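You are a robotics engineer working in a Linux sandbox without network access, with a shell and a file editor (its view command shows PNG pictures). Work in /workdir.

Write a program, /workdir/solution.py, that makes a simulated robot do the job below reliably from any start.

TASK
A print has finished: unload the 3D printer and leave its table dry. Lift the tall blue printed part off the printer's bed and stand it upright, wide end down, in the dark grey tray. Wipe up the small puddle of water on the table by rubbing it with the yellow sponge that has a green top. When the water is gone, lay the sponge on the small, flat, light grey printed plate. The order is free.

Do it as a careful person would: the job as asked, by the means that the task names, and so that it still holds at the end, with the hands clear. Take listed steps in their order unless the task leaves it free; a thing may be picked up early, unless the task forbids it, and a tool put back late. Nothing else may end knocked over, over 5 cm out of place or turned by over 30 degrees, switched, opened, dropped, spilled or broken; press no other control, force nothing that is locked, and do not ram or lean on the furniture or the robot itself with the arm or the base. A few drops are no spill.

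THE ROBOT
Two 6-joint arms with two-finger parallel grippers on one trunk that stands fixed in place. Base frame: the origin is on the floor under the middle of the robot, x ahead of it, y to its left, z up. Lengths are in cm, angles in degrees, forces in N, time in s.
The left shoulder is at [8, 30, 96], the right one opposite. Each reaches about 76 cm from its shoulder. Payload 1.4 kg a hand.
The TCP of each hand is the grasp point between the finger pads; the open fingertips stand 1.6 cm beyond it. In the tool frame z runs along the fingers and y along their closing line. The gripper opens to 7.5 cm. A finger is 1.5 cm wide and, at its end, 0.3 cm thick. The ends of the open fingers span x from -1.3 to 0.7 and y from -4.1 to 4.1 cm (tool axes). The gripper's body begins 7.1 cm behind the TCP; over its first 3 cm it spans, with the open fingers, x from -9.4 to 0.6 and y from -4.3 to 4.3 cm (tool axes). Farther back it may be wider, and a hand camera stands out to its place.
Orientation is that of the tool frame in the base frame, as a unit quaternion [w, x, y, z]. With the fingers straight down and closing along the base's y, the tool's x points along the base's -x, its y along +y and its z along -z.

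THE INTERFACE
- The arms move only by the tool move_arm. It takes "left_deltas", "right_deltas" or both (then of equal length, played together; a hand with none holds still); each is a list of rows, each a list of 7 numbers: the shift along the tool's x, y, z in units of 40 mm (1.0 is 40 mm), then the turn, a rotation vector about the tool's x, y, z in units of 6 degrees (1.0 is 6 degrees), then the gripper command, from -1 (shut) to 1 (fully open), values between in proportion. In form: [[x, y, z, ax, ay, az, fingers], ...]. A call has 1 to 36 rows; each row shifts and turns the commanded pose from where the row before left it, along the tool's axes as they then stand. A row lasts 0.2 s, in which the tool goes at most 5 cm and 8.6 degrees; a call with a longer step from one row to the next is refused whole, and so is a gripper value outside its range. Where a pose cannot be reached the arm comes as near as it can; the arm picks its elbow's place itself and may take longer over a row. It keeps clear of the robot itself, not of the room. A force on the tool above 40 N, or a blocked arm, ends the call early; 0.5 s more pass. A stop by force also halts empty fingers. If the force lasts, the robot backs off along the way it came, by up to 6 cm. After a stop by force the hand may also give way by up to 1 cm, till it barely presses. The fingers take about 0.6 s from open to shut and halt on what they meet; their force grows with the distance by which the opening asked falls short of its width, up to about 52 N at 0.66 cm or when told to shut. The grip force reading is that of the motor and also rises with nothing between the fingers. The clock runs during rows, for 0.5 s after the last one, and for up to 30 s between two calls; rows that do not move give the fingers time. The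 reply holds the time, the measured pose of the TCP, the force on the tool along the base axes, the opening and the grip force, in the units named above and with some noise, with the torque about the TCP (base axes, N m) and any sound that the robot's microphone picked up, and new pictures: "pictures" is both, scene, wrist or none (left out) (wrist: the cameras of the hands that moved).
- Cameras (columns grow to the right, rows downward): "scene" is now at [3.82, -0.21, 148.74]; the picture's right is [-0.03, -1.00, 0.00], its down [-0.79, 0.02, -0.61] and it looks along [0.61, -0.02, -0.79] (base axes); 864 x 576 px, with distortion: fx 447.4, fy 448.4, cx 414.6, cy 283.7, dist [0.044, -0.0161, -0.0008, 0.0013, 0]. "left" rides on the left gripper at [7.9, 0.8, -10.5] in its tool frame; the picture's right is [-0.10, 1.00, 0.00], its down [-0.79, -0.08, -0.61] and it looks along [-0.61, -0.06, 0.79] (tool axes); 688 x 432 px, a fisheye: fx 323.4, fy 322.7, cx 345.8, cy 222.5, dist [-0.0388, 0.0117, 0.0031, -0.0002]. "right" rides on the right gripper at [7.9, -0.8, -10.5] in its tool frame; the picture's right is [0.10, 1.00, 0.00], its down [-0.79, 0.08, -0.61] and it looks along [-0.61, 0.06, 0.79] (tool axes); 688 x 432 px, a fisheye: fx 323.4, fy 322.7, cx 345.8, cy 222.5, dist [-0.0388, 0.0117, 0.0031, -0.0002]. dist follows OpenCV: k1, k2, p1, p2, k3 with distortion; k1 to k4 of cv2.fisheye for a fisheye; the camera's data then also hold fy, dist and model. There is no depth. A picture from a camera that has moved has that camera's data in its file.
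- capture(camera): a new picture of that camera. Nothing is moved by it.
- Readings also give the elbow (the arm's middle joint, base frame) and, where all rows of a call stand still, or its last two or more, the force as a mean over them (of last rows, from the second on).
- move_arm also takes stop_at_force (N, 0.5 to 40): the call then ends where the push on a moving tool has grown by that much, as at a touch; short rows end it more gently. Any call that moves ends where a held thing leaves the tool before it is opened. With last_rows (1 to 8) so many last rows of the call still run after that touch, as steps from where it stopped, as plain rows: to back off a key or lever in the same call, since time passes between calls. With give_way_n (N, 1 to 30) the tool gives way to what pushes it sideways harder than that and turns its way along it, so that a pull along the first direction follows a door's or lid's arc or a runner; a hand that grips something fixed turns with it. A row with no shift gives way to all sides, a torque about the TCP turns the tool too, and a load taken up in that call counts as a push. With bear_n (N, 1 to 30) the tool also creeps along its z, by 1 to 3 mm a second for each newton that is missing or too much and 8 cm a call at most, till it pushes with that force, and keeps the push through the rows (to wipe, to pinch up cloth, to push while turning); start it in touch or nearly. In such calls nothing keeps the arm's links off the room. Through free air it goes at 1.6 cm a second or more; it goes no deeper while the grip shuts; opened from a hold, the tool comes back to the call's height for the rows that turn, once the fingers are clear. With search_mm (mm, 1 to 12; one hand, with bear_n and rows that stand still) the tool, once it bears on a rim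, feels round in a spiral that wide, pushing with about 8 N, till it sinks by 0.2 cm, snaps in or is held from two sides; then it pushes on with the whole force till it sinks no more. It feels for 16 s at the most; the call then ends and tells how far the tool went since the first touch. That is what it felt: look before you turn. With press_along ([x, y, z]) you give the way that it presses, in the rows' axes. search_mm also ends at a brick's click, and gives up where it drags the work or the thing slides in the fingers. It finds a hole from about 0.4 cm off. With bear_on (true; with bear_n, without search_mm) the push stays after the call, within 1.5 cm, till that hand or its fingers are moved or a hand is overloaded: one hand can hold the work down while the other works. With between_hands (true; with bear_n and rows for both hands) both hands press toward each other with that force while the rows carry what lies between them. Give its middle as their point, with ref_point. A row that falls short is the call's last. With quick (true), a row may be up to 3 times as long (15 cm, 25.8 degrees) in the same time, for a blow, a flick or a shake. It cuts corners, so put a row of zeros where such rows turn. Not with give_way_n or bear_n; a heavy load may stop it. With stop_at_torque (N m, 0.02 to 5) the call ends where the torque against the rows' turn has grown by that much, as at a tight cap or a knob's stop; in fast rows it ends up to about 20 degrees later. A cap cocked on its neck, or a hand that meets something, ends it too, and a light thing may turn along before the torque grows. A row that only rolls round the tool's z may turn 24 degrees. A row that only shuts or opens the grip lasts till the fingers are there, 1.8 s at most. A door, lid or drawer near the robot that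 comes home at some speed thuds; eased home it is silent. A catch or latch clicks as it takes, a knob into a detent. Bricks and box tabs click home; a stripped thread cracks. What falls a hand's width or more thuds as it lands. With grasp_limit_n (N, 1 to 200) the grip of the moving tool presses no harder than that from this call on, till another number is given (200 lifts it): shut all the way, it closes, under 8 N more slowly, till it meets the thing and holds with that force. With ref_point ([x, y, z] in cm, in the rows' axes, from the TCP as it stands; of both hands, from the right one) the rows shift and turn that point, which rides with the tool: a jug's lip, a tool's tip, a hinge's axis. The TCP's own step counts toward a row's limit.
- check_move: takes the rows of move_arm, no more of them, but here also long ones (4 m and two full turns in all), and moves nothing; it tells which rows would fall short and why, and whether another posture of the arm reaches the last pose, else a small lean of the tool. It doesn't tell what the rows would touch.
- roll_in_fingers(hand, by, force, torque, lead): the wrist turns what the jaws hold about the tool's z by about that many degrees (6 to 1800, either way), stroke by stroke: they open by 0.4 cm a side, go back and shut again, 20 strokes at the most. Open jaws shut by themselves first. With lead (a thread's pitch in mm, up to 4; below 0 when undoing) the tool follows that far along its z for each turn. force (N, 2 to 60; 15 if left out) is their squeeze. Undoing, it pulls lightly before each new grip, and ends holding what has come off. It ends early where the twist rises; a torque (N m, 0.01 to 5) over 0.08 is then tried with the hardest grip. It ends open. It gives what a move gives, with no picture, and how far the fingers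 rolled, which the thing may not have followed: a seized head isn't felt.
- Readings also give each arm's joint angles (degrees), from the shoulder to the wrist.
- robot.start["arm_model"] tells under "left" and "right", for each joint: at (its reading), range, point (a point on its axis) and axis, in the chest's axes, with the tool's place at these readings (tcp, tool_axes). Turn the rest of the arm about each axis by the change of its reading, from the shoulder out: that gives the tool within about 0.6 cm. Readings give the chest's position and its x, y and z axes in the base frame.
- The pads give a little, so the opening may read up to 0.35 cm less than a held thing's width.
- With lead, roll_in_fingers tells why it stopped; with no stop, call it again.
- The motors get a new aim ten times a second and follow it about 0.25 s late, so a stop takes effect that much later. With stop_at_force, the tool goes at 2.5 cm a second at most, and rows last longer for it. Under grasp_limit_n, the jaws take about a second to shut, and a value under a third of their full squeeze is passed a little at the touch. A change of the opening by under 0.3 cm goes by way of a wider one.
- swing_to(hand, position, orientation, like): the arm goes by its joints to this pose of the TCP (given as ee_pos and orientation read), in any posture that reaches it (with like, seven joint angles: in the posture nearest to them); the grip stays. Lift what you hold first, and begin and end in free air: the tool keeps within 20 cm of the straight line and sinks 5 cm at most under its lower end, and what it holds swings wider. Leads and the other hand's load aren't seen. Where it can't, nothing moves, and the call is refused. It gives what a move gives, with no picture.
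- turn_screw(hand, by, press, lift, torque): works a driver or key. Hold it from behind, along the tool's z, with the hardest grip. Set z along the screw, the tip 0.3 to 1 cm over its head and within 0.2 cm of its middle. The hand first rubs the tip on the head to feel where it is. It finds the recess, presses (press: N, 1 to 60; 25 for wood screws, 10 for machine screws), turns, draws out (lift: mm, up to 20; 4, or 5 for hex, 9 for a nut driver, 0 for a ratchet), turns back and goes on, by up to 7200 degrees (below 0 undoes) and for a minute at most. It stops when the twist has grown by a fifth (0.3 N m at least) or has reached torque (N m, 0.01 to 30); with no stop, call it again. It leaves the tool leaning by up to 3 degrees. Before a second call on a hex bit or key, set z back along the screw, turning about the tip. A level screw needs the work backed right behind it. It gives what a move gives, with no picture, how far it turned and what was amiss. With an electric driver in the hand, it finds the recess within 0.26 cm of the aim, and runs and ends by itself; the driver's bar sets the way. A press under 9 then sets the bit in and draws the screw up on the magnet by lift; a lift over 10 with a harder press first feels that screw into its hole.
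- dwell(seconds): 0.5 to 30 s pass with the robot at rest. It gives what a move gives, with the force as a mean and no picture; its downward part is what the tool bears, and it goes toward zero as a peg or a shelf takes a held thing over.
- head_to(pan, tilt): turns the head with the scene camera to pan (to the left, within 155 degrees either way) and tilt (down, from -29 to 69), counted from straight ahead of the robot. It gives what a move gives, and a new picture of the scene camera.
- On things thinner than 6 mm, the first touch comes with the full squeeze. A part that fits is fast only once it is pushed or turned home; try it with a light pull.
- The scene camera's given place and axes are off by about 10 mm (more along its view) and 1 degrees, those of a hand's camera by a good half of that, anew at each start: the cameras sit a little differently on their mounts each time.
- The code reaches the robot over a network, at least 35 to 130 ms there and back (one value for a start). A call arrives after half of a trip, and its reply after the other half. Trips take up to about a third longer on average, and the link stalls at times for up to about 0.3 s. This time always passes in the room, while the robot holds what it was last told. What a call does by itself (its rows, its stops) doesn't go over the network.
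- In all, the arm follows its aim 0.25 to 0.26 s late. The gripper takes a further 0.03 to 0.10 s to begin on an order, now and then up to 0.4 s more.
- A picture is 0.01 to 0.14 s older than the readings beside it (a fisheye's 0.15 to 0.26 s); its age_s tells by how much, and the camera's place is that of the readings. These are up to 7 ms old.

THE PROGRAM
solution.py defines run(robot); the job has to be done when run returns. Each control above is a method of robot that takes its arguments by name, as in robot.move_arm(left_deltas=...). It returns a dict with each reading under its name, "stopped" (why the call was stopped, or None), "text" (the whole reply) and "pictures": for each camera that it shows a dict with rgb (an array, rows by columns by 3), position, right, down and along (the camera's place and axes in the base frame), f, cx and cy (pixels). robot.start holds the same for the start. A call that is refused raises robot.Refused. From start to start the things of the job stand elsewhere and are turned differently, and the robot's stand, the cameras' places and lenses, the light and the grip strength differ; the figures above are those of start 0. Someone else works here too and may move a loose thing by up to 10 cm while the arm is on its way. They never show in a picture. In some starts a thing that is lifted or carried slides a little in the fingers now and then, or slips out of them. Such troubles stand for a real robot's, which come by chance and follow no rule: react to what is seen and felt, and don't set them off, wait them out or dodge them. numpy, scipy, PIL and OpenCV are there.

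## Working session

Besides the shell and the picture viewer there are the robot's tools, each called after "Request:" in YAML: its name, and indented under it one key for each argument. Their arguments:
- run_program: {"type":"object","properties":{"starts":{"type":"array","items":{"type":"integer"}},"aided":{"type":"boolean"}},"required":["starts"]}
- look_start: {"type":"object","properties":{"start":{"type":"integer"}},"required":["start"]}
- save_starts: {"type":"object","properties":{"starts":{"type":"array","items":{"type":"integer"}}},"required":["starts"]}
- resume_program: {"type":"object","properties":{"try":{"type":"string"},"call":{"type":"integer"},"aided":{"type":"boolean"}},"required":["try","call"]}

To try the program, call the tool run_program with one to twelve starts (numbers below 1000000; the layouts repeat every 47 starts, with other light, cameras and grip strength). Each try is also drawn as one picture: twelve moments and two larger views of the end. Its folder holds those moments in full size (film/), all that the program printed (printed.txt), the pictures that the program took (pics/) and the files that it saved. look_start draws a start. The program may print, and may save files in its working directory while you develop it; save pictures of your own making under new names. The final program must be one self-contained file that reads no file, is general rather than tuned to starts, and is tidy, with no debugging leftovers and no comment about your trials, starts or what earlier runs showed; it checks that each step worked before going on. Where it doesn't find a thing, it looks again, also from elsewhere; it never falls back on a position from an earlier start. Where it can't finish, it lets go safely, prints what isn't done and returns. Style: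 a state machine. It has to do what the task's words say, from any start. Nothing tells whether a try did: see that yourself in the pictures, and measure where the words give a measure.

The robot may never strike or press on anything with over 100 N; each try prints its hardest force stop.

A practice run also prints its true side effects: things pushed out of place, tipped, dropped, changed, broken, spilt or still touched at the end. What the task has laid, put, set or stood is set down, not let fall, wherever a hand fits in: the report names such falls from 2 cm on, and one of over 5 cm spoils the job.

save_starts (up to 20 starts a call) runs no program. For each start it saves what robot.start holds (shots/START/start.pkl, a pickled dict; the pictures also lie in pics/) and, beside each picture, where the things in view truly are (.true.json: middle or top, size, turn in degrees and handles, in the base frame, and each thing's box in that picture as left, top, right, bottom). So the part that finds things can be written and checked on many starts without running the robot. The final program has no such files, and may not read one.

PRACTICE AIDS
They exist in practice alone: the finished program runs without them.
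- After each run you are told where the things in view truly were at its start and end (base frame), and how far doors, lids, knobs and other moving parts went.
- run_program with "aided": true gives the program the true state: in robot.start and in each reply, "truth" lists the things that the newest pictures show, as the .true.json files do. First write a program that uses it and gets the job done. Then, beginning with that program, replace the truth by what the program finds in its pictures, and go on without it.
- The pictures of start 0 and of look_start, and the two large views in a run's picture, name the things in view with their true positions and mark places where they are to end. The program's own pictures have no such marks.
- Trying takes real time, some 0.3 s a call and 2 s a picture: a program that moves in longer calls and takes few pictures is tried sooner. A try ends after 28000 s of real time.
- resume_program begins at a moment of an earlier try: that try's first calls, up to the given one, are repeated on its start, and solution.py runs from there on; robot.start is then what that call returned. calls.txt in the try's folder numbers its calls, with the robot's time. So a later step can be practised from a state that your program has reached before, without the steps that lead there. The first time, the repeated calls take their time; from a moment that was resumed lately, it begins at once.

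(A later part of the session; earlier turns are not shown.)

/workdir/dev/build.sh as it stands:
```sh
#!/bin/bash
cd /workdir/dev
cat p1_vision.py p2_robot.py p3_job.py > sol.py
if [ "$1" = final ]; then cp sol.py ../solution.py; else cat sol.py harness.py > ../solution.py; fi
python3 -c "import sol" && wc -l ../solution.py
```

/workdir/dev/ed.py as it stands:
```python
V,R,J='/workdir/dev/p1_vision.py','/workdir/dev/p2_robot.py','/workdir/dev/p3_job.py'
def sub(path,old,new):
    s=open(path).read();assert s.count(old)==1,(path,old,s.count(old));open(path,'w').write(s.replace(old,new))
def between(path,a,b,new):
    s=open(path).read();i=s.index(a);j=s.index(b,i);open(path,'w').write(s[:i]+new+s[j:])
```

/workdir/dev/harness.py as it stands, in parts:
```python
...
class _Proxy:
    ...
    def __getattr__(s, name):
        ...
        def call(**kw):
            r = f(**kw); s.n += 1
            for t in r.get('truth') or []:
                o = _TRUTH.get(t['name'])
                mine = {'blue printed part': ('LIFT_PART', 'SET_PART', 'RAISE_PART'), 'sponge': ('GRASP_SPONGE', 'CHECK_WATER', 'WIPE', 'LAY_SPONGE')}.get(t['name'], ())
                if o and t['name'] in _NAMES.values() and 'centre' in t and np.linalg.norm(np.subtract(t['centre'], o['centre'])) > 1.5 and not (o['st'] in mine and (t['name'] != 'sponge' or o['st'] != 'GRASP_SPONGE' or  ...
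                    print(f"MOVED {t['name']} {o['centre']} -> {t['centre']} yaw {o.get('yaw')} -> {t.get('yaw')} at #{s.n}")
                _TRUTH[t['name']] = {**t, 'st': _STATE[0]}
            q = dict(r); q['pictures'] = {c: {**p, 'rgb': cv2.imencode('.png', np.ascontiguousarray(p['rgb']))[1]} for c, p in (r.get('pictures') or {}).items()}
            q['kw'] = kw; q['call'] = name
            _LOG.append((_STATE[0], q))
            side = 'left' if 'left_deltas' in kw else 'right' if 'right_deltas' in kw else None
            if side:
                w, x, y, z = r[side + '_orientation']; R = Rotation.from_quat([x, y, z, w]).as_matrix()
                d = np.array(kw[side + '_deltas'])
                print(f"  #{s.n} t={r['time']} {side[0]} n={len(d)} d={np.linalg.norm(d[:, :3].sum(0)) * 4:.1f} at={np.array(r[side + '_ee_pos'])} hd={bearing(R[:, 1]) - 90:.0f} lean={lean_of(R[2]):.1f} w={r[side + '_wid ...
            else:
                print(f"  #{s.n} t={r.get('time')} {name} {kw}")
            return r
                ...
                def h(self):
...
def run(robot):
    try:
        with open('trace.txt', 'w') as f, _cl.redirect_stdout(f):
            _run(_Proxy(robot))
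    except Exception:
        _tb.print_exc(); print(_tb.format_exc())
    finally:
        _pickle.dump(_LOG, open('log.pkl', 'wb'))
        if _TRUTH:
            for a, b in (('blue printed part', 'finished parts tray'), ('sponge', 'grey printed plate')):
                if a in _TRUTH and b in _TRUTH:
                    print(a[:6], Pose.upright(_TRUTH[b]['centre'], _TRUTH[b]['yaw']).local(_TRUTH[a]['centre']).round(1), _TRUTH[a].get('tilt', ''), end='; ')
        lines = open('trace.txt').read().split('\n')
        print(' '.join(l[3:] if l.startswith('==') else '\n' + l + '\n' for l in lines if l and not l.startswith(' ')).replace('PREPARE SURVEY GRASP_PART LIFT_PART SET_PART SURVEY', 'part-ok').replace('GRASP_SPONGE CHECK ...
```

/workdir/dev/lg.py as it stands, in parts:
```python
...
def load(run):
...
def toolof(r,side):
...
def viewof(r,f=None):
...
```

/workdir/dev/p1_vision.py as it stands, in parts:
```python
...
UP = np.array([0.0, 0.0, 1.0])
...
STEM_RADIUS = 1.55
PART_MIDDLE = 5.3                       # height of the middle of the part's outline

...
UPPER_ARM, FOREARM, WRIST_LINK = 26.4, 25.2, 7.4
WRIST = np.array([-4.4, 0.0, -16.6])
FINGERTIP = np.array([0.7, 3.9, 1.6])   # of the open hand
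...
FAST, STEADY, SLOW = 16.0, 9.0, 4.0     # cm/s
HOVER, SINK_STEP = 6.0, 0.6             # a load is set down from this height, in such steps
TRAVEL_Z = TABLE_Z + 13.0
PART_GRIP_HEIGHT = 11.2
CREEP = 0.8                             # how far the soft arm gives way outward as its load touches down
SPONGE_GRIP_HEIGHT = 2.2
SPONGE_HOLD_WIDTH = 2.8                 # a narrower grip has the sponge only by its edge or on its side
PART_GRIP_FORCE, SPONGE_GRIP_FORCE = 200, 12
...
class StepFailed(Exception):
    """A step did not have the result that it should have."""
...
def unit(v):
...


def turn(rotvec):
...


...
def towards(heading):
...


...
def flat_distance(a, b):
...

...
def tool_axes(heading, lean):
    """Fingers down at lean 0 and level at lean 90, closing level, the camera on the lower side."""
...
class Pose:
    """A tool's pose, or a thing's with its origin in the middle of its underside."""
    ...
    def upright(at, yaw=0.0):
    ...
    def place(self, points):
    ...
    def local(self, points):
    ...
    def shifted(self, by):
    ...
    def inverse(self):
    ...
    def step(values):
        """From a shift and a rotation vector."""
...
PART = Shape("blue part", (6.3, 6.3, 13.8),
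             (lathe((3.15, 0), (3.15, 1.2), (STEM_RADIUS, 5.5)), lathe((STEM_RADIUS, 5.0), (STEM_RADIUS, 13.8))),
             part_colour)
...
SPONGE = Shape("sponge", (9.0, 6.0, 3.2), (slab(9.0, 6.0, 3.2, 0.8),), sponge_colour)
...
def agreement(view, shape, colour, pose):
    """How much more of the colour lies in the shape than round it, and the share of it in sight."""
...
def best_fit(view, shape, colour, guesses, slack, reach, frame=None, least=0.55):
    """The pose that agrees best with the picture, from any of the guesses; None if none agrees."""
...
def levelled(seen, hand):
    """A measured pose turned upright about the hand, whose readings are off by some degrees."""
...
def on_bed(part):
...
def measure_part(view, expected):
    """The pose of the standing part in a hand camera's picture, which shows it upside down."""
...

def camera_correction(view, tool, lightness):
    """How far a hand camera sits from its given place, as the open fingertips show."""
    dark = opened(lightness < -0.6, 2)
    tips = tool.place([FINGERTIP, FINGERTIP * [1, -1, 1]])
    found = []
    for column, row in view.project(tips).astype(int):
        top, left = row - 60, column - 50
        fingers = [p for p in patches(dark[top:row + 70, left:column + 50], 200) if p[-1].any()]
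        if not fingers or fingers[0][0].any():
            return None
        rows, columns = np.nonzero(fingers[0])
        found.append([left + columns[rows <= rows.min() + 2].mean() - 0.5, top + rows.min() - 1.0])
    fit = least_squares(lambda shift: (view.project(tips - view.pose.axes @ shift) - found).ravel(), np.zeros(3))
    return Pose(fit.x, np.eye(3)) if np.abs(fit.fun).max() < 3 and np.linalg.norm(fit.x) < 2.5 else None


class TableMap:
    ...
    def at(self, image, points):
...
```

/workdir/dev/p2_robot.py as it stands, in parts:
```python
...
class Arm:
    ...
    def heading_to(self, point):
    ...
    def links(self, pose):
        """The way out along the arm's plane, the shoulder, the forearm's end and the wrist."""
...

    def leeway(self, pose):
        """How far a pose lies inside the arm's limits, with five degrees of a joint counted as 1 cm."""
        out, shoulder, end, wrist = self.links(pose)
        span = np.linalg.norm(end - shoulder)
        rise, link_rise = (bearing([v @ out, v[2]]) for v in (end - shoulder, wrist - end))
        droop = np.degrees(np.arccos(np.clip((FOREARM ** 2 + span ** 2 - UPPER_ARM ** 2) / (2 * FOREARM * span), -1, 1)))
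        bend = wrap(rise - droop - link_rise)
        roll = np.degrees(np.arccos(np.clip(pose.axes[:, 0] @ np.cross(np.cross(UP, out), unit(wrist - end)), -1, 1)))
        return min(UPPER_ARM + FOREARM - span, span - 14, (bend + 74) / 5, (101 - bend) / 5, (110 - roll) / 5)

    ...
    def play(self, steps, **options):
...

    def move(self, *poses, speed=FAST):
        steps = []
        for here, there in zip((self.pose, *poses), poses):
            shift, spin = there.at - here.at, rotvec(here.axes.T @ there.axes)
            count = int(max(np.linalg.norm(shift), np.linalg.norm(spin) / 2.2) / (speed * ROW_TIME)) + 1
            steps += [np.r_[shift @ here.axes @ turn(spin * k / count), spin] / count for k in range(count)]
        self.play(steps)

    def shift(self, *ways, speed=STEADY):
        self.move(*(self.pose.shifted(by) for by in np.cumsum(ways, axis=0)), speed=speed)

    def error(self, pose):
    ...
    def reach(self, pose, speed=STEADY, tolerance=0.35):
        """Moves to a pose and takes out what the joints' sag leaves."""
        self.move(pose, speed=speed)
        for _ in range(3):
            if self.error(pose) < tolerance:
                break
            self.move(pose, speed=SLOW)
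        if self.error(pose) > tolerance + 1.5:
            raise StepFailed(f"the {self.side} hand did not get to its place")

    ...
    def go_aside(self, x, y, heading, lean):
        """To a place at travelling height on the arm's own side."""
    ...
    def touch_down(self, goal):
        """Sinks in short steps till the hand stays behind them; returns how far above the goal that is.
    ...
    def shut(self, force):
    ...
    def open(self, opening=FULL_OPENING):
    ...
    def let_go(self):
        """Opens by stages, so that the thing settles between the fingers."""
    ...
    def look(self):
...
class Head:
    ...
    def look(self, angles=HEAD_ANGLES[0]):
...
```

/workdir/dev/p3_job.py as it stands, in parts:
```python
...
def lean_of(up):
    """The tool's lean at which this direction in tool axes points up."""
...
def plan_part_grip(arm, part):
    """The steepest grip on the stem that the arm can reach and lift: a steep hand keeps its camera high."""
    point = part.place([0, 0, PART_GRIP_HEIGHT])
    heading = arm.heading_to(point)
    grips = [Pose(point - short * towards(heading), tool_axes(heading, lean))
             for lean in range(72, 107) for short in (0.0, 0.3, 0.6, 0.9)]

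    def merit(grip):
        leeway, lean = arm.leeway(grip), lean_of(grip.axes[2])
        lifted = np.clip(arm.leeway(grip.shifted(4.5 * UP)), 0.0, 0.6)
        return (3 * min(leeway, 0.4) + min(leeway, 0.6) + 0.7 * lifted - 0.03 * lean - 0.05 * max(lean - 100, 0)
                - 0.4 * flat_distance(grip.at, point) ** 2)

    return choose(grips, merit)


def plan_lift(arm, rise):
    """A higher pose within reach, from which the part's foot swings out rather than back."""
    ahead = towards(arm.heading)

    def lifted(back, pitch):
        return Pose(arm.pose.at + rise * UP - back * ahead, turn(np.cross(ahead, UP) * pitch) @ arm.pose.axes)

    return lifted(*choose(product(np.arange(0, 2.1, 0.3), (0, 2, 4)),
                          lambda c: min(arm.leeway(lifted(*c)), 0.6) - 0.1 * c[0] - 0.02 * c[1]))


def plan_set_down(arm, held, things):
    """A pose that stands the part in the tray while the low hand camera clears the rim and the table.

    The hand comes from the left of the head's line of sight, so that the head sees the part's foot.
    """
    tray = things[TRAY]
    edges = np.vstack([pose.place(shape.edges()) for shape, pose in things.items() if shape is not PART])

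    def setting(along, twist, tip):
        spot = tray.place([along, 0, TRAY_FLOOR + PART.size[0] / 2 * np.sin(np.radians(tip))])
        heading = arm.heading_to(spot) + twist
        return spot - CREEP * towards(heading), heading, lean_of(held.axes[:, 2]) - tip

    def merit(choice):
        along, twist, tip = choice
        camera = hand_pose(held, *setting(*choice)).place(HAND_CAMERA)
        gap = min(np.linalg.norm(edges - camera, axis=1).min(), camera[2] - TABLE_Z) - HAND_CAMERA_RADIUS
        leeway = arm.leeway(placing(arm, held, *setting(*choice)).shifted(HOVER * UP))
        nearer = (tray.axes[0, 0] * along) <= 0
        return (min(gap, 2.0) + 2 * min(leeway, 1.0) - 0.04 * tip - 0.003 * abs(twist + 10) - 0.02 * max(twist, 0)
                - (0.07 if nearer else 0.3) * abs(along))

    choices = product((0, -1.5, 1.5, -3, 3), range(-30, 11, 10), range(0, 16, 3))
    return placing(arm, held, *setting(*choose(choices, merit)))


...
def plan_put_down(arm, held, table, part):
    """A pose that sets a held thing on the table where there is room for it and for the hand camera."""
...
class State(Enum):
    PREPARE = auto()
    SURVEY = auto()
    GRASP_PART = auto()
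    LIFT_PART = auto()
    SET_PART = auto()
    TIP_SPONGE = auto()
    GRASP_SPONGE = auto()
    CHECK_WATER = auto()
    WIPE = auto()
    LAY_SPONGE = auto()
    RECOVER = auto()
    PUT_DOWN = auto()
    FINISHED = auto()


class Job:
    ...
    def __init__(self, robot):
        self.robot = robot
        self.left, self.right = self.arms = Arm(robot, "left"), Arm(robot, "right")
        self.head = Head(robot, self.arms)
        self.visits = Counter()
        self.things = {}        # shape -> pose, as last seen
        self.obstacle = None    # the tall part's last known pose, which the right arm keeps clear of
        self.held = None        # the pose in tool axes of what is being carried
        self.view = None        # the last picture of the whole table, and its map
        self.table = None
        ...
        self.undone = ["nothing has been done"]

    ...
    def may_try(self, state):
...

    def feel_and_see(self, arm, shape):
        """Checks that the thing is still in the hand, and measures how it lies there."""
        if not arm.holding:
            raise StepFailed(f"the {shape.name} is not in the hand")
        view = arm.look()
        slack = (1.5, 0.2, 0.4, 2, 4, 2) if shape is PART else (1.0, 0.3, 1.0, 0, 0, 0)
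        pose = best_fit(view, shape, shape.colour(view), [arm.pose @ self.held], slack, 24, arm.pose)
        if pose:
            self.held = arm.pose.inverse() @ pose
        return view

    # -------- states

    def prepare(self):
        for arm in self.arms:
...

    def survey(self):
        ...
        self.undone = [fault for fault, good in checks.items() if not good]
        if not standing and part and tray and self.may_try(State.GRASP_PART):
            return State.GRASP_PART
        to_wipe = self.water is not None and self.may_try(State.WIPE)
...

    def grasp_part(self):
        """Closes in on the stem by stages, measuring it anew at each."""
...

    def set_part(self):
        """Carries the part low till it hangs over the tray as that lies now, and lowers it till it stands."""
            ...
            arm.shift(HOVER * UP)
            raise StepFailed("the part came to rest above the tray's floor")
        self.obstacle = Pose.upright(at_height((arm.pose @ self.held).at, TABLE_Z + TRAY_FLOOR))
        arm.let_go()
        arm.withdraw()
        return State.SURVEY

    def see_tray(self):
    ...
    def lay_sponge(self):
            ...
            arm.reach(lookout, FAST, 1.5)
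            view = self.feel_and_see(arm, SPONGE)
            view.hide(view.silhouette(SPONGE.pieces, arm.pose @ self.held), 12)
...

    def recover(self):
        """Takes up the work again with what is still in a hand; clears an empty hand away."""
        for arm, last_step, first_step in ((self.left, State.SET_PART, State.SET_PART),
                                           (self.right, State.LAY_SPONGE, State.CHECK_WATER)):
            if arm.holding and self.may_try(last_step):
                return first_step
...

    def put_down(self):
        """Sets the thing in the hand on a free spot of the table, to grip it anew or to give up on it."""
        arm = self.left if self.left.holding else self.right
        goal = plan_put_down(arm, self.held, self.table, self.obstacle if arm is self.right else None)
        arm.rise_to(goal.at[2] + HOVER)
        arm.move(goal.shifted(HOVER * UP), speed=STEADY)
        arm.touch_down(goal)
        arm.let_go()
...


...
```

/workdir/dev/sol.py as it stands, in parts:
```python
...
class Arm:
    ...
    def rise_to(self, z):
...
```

View /workdir/dev/z.jpg

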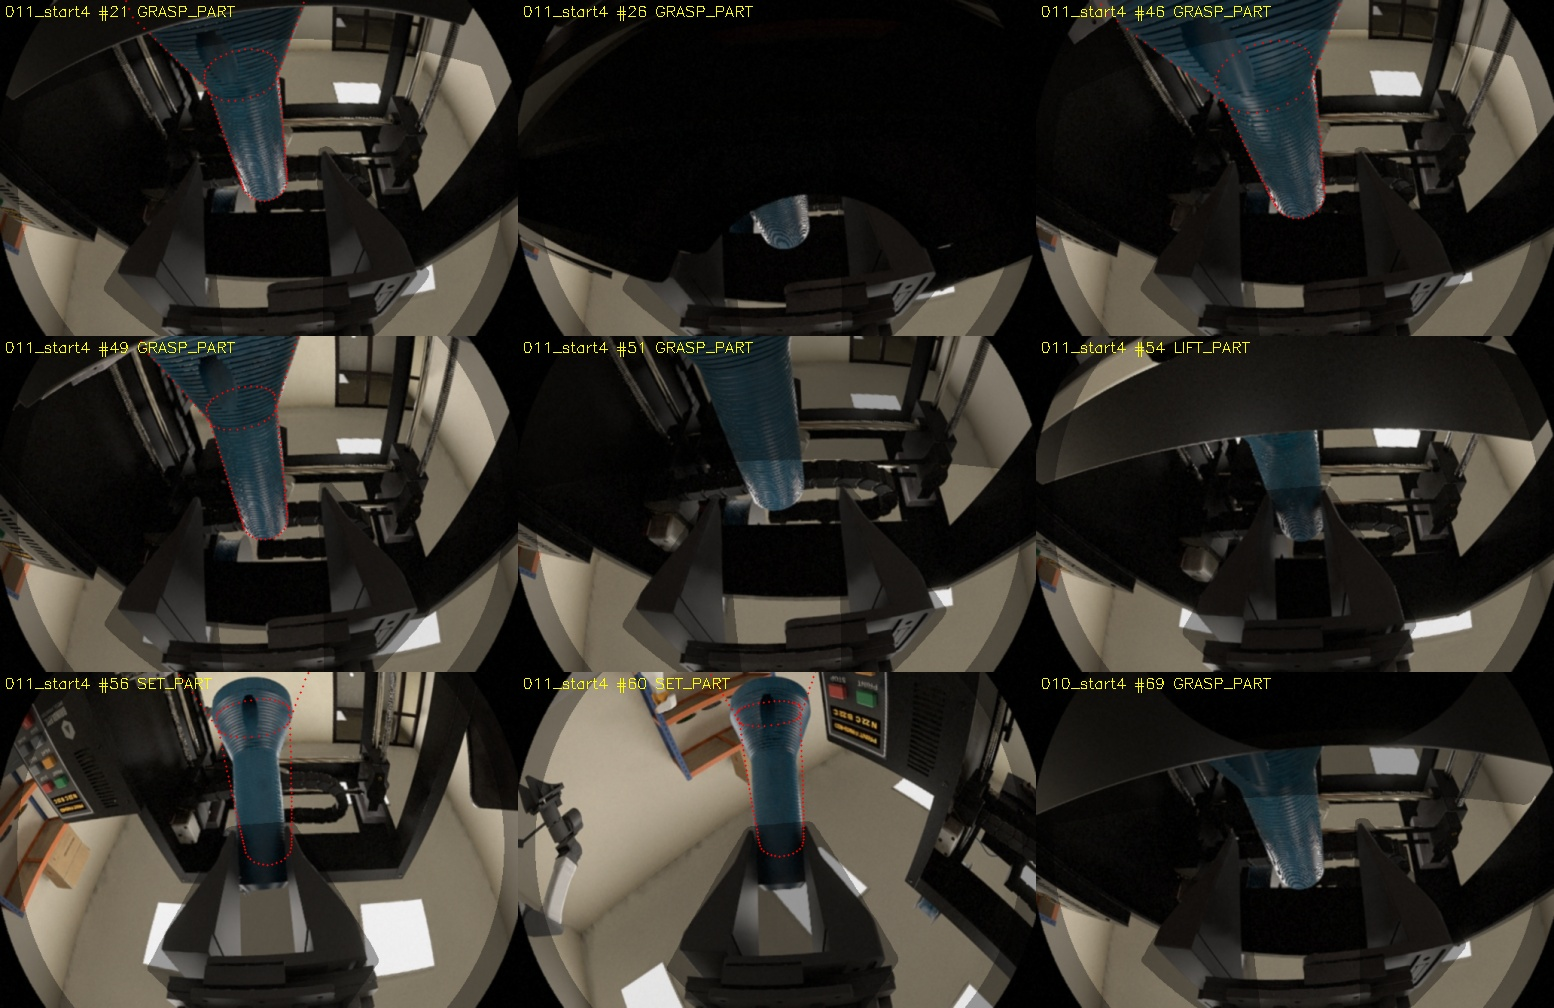

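```bash
cd /workdir/dev; cp -r p1_vision.py p2_robot.py p3_job.py v1/ 2>/dev/null; cat > e4.py <<'E'
from ed import *
# ---- robot
sub(R,'''    def leeway(self, pose):
        """How far a pose lies inside the arm's limits, with five degrees of a joint counted as 1 cm."""
''','''    def spare_reach(self, pose):
        _, shoulder, end, _ = self.links(pose)
        return UPPER_ARM + FOREARM - np.linalg.norm(end - shoulder)

    def within_reach(self, pose):
        _, shoulder, end, _ = self.links(pose)
        return pose.shifted(min(self.spare_reach(pose), 0.0) * unit(end - shoulder))

    def raised(self, rise):
        """The tool's pose after a turn at the shoulder alone, which asks for no more reach."""
        out, shoulder, _, _ = self.links(self.pose)
        pitch = turn(np.cross(out, UP) * np.degrees(rise / flat_distance(self.pose.at, shoulder)))
        return Pose(shoulder + pitch @ (self.pose.at - shoulder), pitch @ self.pose.axes)

    def leeway(self, pose):
        """How far a pose lies inside the arm's limits, with five degrees of a joint counted as 1 cm."""
''')
sub(R,'''    def move(self, *poses, speed=FAST):
        steps = []
''','''    def move(self, *poses, speed=FAST):
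        """Goes through the poses. A nearly straight arm sways, and is given time to come to rest."""
        steps = []
''')
sub(R,'''        self.play(steps)

    def shift''','''        self.play(steps)
        if self.spare_reach(self.pose) < NEARLY_STRAIGHT:
            self.play(np.zeros((6, 6)))

    def shift''')
sub(R,'''        self.move(pose, speed=speed)
        for _ in range(3):''','''        self.move(pose, speed=speed)
        pose = self.within_reach(pose)
        for _ in range(3):''')
sub(V,'''WRIST = np.array''','''NEARLY_STRAIGHT = 2.0                   # reach to spare
WRIST = np.array''')
sub(V,'''PART_GRIP_HEIGHT = 11.2
''','''PART_GRIP_HEIGHT = 11.2
GRIP_DEPTH = (-0.7, 1.15)               # how far beyond the TCP the stem's axis may lie
PART_LIFT = 4.0                         # least clearance over the bed on the way out of the printer
''')
# ---- vision
sub(V,'''def camera_correction(view''','''def measure_held(view, shape, hand, held):
    """The pose of the thing in the hand, in its camera's picture. The part may have swung between the pads."""
    colour = shape.colour(view)
    if shape is SPONGE:
        return best_fit(view, shape, colour, [hand @ held], (1.0, 0.3, 1.0, 0, 0, 0), 24, hand)
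    for swings, least in (((0,), 0.82), (range(-20, 71, 10), 0.72)):
        guesses = [hand @ Pose.step([0, 0, 0, 0, -angle, 0]) @ held for angle in swings]
        pose = best_fit(view, shape, colour, guesses, (1.5, 0.2, 0.4, 2, 4, 2), 24, hand, least)
        if pose:
            return pose
    return None


def camera_correction(view''')
# ---- job
between(J,'def plan_lift(','def plan_set_down(','')
sub(J,'for lean in range(72, 107) for','for lean in range(72, 109) for')
sub(J,'''    SURVEY = auto()
''','''    SURVEY = auto()
    APPROACH_PART = auto()
''')
sub(J,'''        self.held = None        # the pose''','''        self.target = None      # the part's pose as the hand that goes for it has measured it
        self.held = None        # the pose''')
sub(J,'''self.may_try(State.GRASP_PART):
            return State.GRASP_PART''','''self.may_try(State.APPROACH_PART):
            return State.APPROACH_PART''')
between(J,'    def feel_and_see(','    # -------- states','''    def feel_and_see(self, arm, shape):
        """Checks that the thing is still in the hand, and measures how it lies there.

        Returns the picture, and whether it showed the thing clearly.
        """
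        if not arm.holding:
            raise StepFailed(f"the {shape.name} is not in the hand")
        view = arm.look()
        pose = measure_held(view, shape, arm.pose, self.held)
        if pose:
            self.held = arm.pose.inverse() @ pose
        return view, pose is not None

''')
sub(J,'view = self.feel_and_see(arm, SPONGE)','view, _ = self.feel_and_see(arm, SPONGE)')
between(J,'    def grasp_part(','    def set_part(','''    def approach_part(self):
        """Closes in on the stem by stages, measuring it anew at each."""
        arm, part = self.left, self.things[PART]
        arm.go_aside(34, 33, 0, 40)
        distance = 17.0
        for _ in range(6):
            grip = plan_part_grip(arm, part)
            heading = arm.heading_to(grip.at)
            stage = grip.shifted(-distance * towards(heading))
            if distance > 10:
                arm.reach(Pose(stage.at, tool_axes(heading, min(lean_of(grip.axes[2]), 88))), FAST, 1.5)
            else:
                arm.reach(stage, SLOW, 0.4)
            seen = measure_part(arm.look(), part)
            if not seen:
                raise StepFailed("the hand camera does not see the blue part")
            expected, part = part, levelled(seen, arm.pose)
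            if np.linalg.norm(part.at - expected.at) < 0.7 + distance / 4:
                if distance < 10:
                    self.target = part
                    return State.GRASP_PART
                distance = 8.0
        raise StepFailed("the hand did not get in line with the blue part")

    def grasp_part(self):
        """Shuts the fingers once the hand camera shows the stem between them."""
        arm, part = self.left, self.target
        goal = plan_part_grip(arm, part)
        for _ in range(7):
            arm.reach(goal, SLOW, 0.4)
            seen = measure_part(arm.look(), part)
            if not seen:    # the bed's edge hides the part from a hand that is too low
                goal = arm.raised(part.at[2] + PART_GRIP_HEIGHT + 1.5 - arm.pose.at[2])
                continue
            part = levelled(seen, arm.pose)
            hand = Pose.upright(arm.pose.at, arm.heading)
            depth, aside, above = hand.local(part.place(PART_GRIP_HEIGHT * UP))
            if not GRIP_DEPTH[0] < depth < GRIP_DEPTH[1]:
                goal = plan_part_grip(arm, part)
            elif abs(aside) > 0.6 or abs(above) > 0.8:
                goal = arm.raised(above).shifted(aside * hand.axes[:, 1])
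            else:
                break
        else:
            raise StepFailed("the hand did not get round the blue part")
        self.held = arm.pose.inverse() @ seen
        arm.height_error = part.at[2] - self.things[PART].at[2]
        arm.lean_error = lean_of(arm.pose.axes[2]) - lean_of(self.held.axes[:, 2])
        arm.shut(PART_GRIP_FORCE)
        if not 2.3 < arm.width < 3.8:
            arm.open()
            raise StepFailed("the fingers did not close on the stem")
        return State.LIFT_PART

    def lift_part(self):
        """Lifts the part clear of the bed's clips, and sees that it is, before drawing it out of the printer."""
        arm, start = self.left, self.left.pose
        floor = (start @ self.held).at[2]
        for rise in (PART_LIFT + 2.0, 2.0, 2.0):
            arm.move(arm.raised(rise), speed=SLOW)
            _, seen = self.feel_and_see(arm, PART)
            if seen and (arm.pose @ self.held).at[2] > floor + PART_LIFT:
                break
        else:
            arm.touch_down(start)
            arm.let_go()
            raise StepFailed("the blue part was not seen to come up")
        if on_bed(self.things[PART]):
            back = -towards(arm.heading)
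            arm.shift(1.5 * back + UP, speed=1.0 if arm.spare_reach(arm.pose) < NEARLY_STRAIGHT else SLOW)
            arm.shift(3.5 * back + UP, 9 * back, speed=SLOW)
        return State.SET_PART

''')
sub(J,'''            raise StepFailed("the part came to rest above the tray's floor")
''','''            raise StepFailed("the part came to rest above the tray's floor")
        self.feel_and_see(arm, PART)
        if abs(lean_of(arm.pose.axes[2]) - arm.lean_error - lean_of(self.held.axes[:, 2])) > TIPPING_ANGLE:
            arm.shift(HOVER * UP)
            raise StepFailed("the part leans too far to be let go")
''')
sub(V,'''PART_MIDDLE = 5.3 ''','''TIPPING_ANGLE = 22.0                    # of the part on the edge of its foot
PART_MIDDLE = 5.3 ''')
E
python3 e4.py; sed -i "s/('LIFT_PART', 'SET_PART', 'RAISE_PART')/('LIFT_PART', 'SET_PART', 'PUT_DOWN')/; s/PREPARE SURVEY GRASP_PART LIFT_PART/PREPARE SURVEY APPROACH_PART GRASP_PART LIFT_PART/" harness.py; ./build.sh
cat > t15.py <<'E'
from lg import *
import time
class R: pass
for run,ks in (('011_start4',(54,56,60)),('011_start29',(23,25,29))):
    L=load(run)
    for k in ks:
        r=L[k][1];v=viewof(r);hand=toolof(r,'left');g=Pose(*r['fits'][0][5][0]);t0=time.time()
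        p=measure_held(v,PART,hand,hand.inverse()@g)
        if p: h=hand.inverse()@p;print(run,k,h.at,lean_of(h.axes[:,2]),agreement(v,PART,PART.colour(v),p),p.place(PART.middle),time.time()-t0)
        else: print(run,k,None,time.time()-t0)
E
python3 t15.py
```

```text
1439 ../solution.py
011_start4 54 None 0.548180103302002
011_start4 56 [ 6.92 -0.1   9.82] 46.621805611962536 (0.7894871234893799, 0.7234812794445822) [ 74.05  23.81 109.32] 0.5760414600372314
011_start4 60 [ 6.92 -0.13 10.29] 43.424885118824776 (0.8084421157836914, 0.737489115402346) [ 64.92   0.2  106.49] 0.7846004962921143
011_start29 23 [10.73 -0.01 -0.37] 90.91517943268325 (0.9508103132247925, 0.7396772434149315) [ 77.21  27.42 107.17] 0.06202816963195801
011_start29 25 [10.98  0.06 -1.05] 94.77758432490036 (0.9412314295768738, 0.7547561173229622) [ 63.02  27.98 108.37] 0.06329178810119629
011_start29 29 [10.77  0.08 -0.75] 93.9903473723708 (0.9434330463409424, 0.7526617526617526) [ 56.82  -0.61 101.57] 0.056595802307128906
```

```bash
cd /workdir/dev; cat > e5.py <<'E'
from ed import *
between(J,'    def lift_part(','    def set_part(','''    def lift_part(self):
        """Lifts the part clear of the bed's clips, and sees that it is, before drawing it out of the printer."""
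        arm = self.left
        for height in PART_LIFT + np.array([2.0, 3.5, 5.0]):
            arm.move(arm.raised(self.origin.at[2] + height - arm.pose.at[2]), speed=SLOW)
            _, seen = self.feel_and_see(arm, PART)
            if seen and (arm.pose @ self.held).at[2] > self.target.at[2] + PART_LIFT:
                break
        else:
            print("The blue part was not seen to come up.")
            return State.PUT_DOWN
        if on_bed(self.things[PART]):
            back = -towards(arm.heading)
            arm.shift(1.5 * back + UP, speed=1.0 if arm.spare_reach(arm.pose) < NEARLY_STRAIGHT else SLOW)
            way = back * (DRAW_OUT - flat_distance(arm.pose.at, self.origin.at))
            arm.shift(0.3 * way + UP, 0.7 * way, speed=SLOW)
        self.origin = None
        return State.SET_PART

''')
sub(V,'''PART_LIFT = 4.0                         # least clearance over the bed on the way out of the printer
''','''PART_LIFT, DRAW_OUT = 4.0, 14.0         # the part's way out of the printer
''')
sub(J,'''        self.held = None        # the pose''','''        self.origin = None      # where that hand has gripped the part, till the part is clear of that place
        self.held = None        # the pose''')
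sub(J,'''            raise StepFailed("the fingers did not close on the stem")
''','''            raise StepFailed("the fingers did not close on the stem")
        self.origin = arm.pose
''')
sub(J,'''        for arm, last_step, first_step in ((self.left, State.SET_PART, State.SET_PART),
                                           (self.right, State.LAY_SPONGE, State.CHECK_WATER)):
''','''        carrying = State.LIFT_PART if self.origin else State.SET_PART
        for arm, last_step, first_step in ((self.left, carrying, carrying),
                                           (self.right, State.LAY_SPONGE, State.CHECK_WATER)):
''')
between(J,'    def put_down(','        arm.rise_to(goal','''    def put_down(self):
        """Sets the thing in the hand back, or on a free spot of the table, to grip it anew or to give up on it."""
        if self.left.holding:
            arm, goal = self.left, self.origin or plan_put_down(self.left, self.held, self.table, None)
        else:
            arm, goal = self.right, plan_put_down(self.right, self.held, self.table, self.obstacle)
''')
E
python3 e5.py; ./build.sh
```

```text
1444 ../solution.py
```

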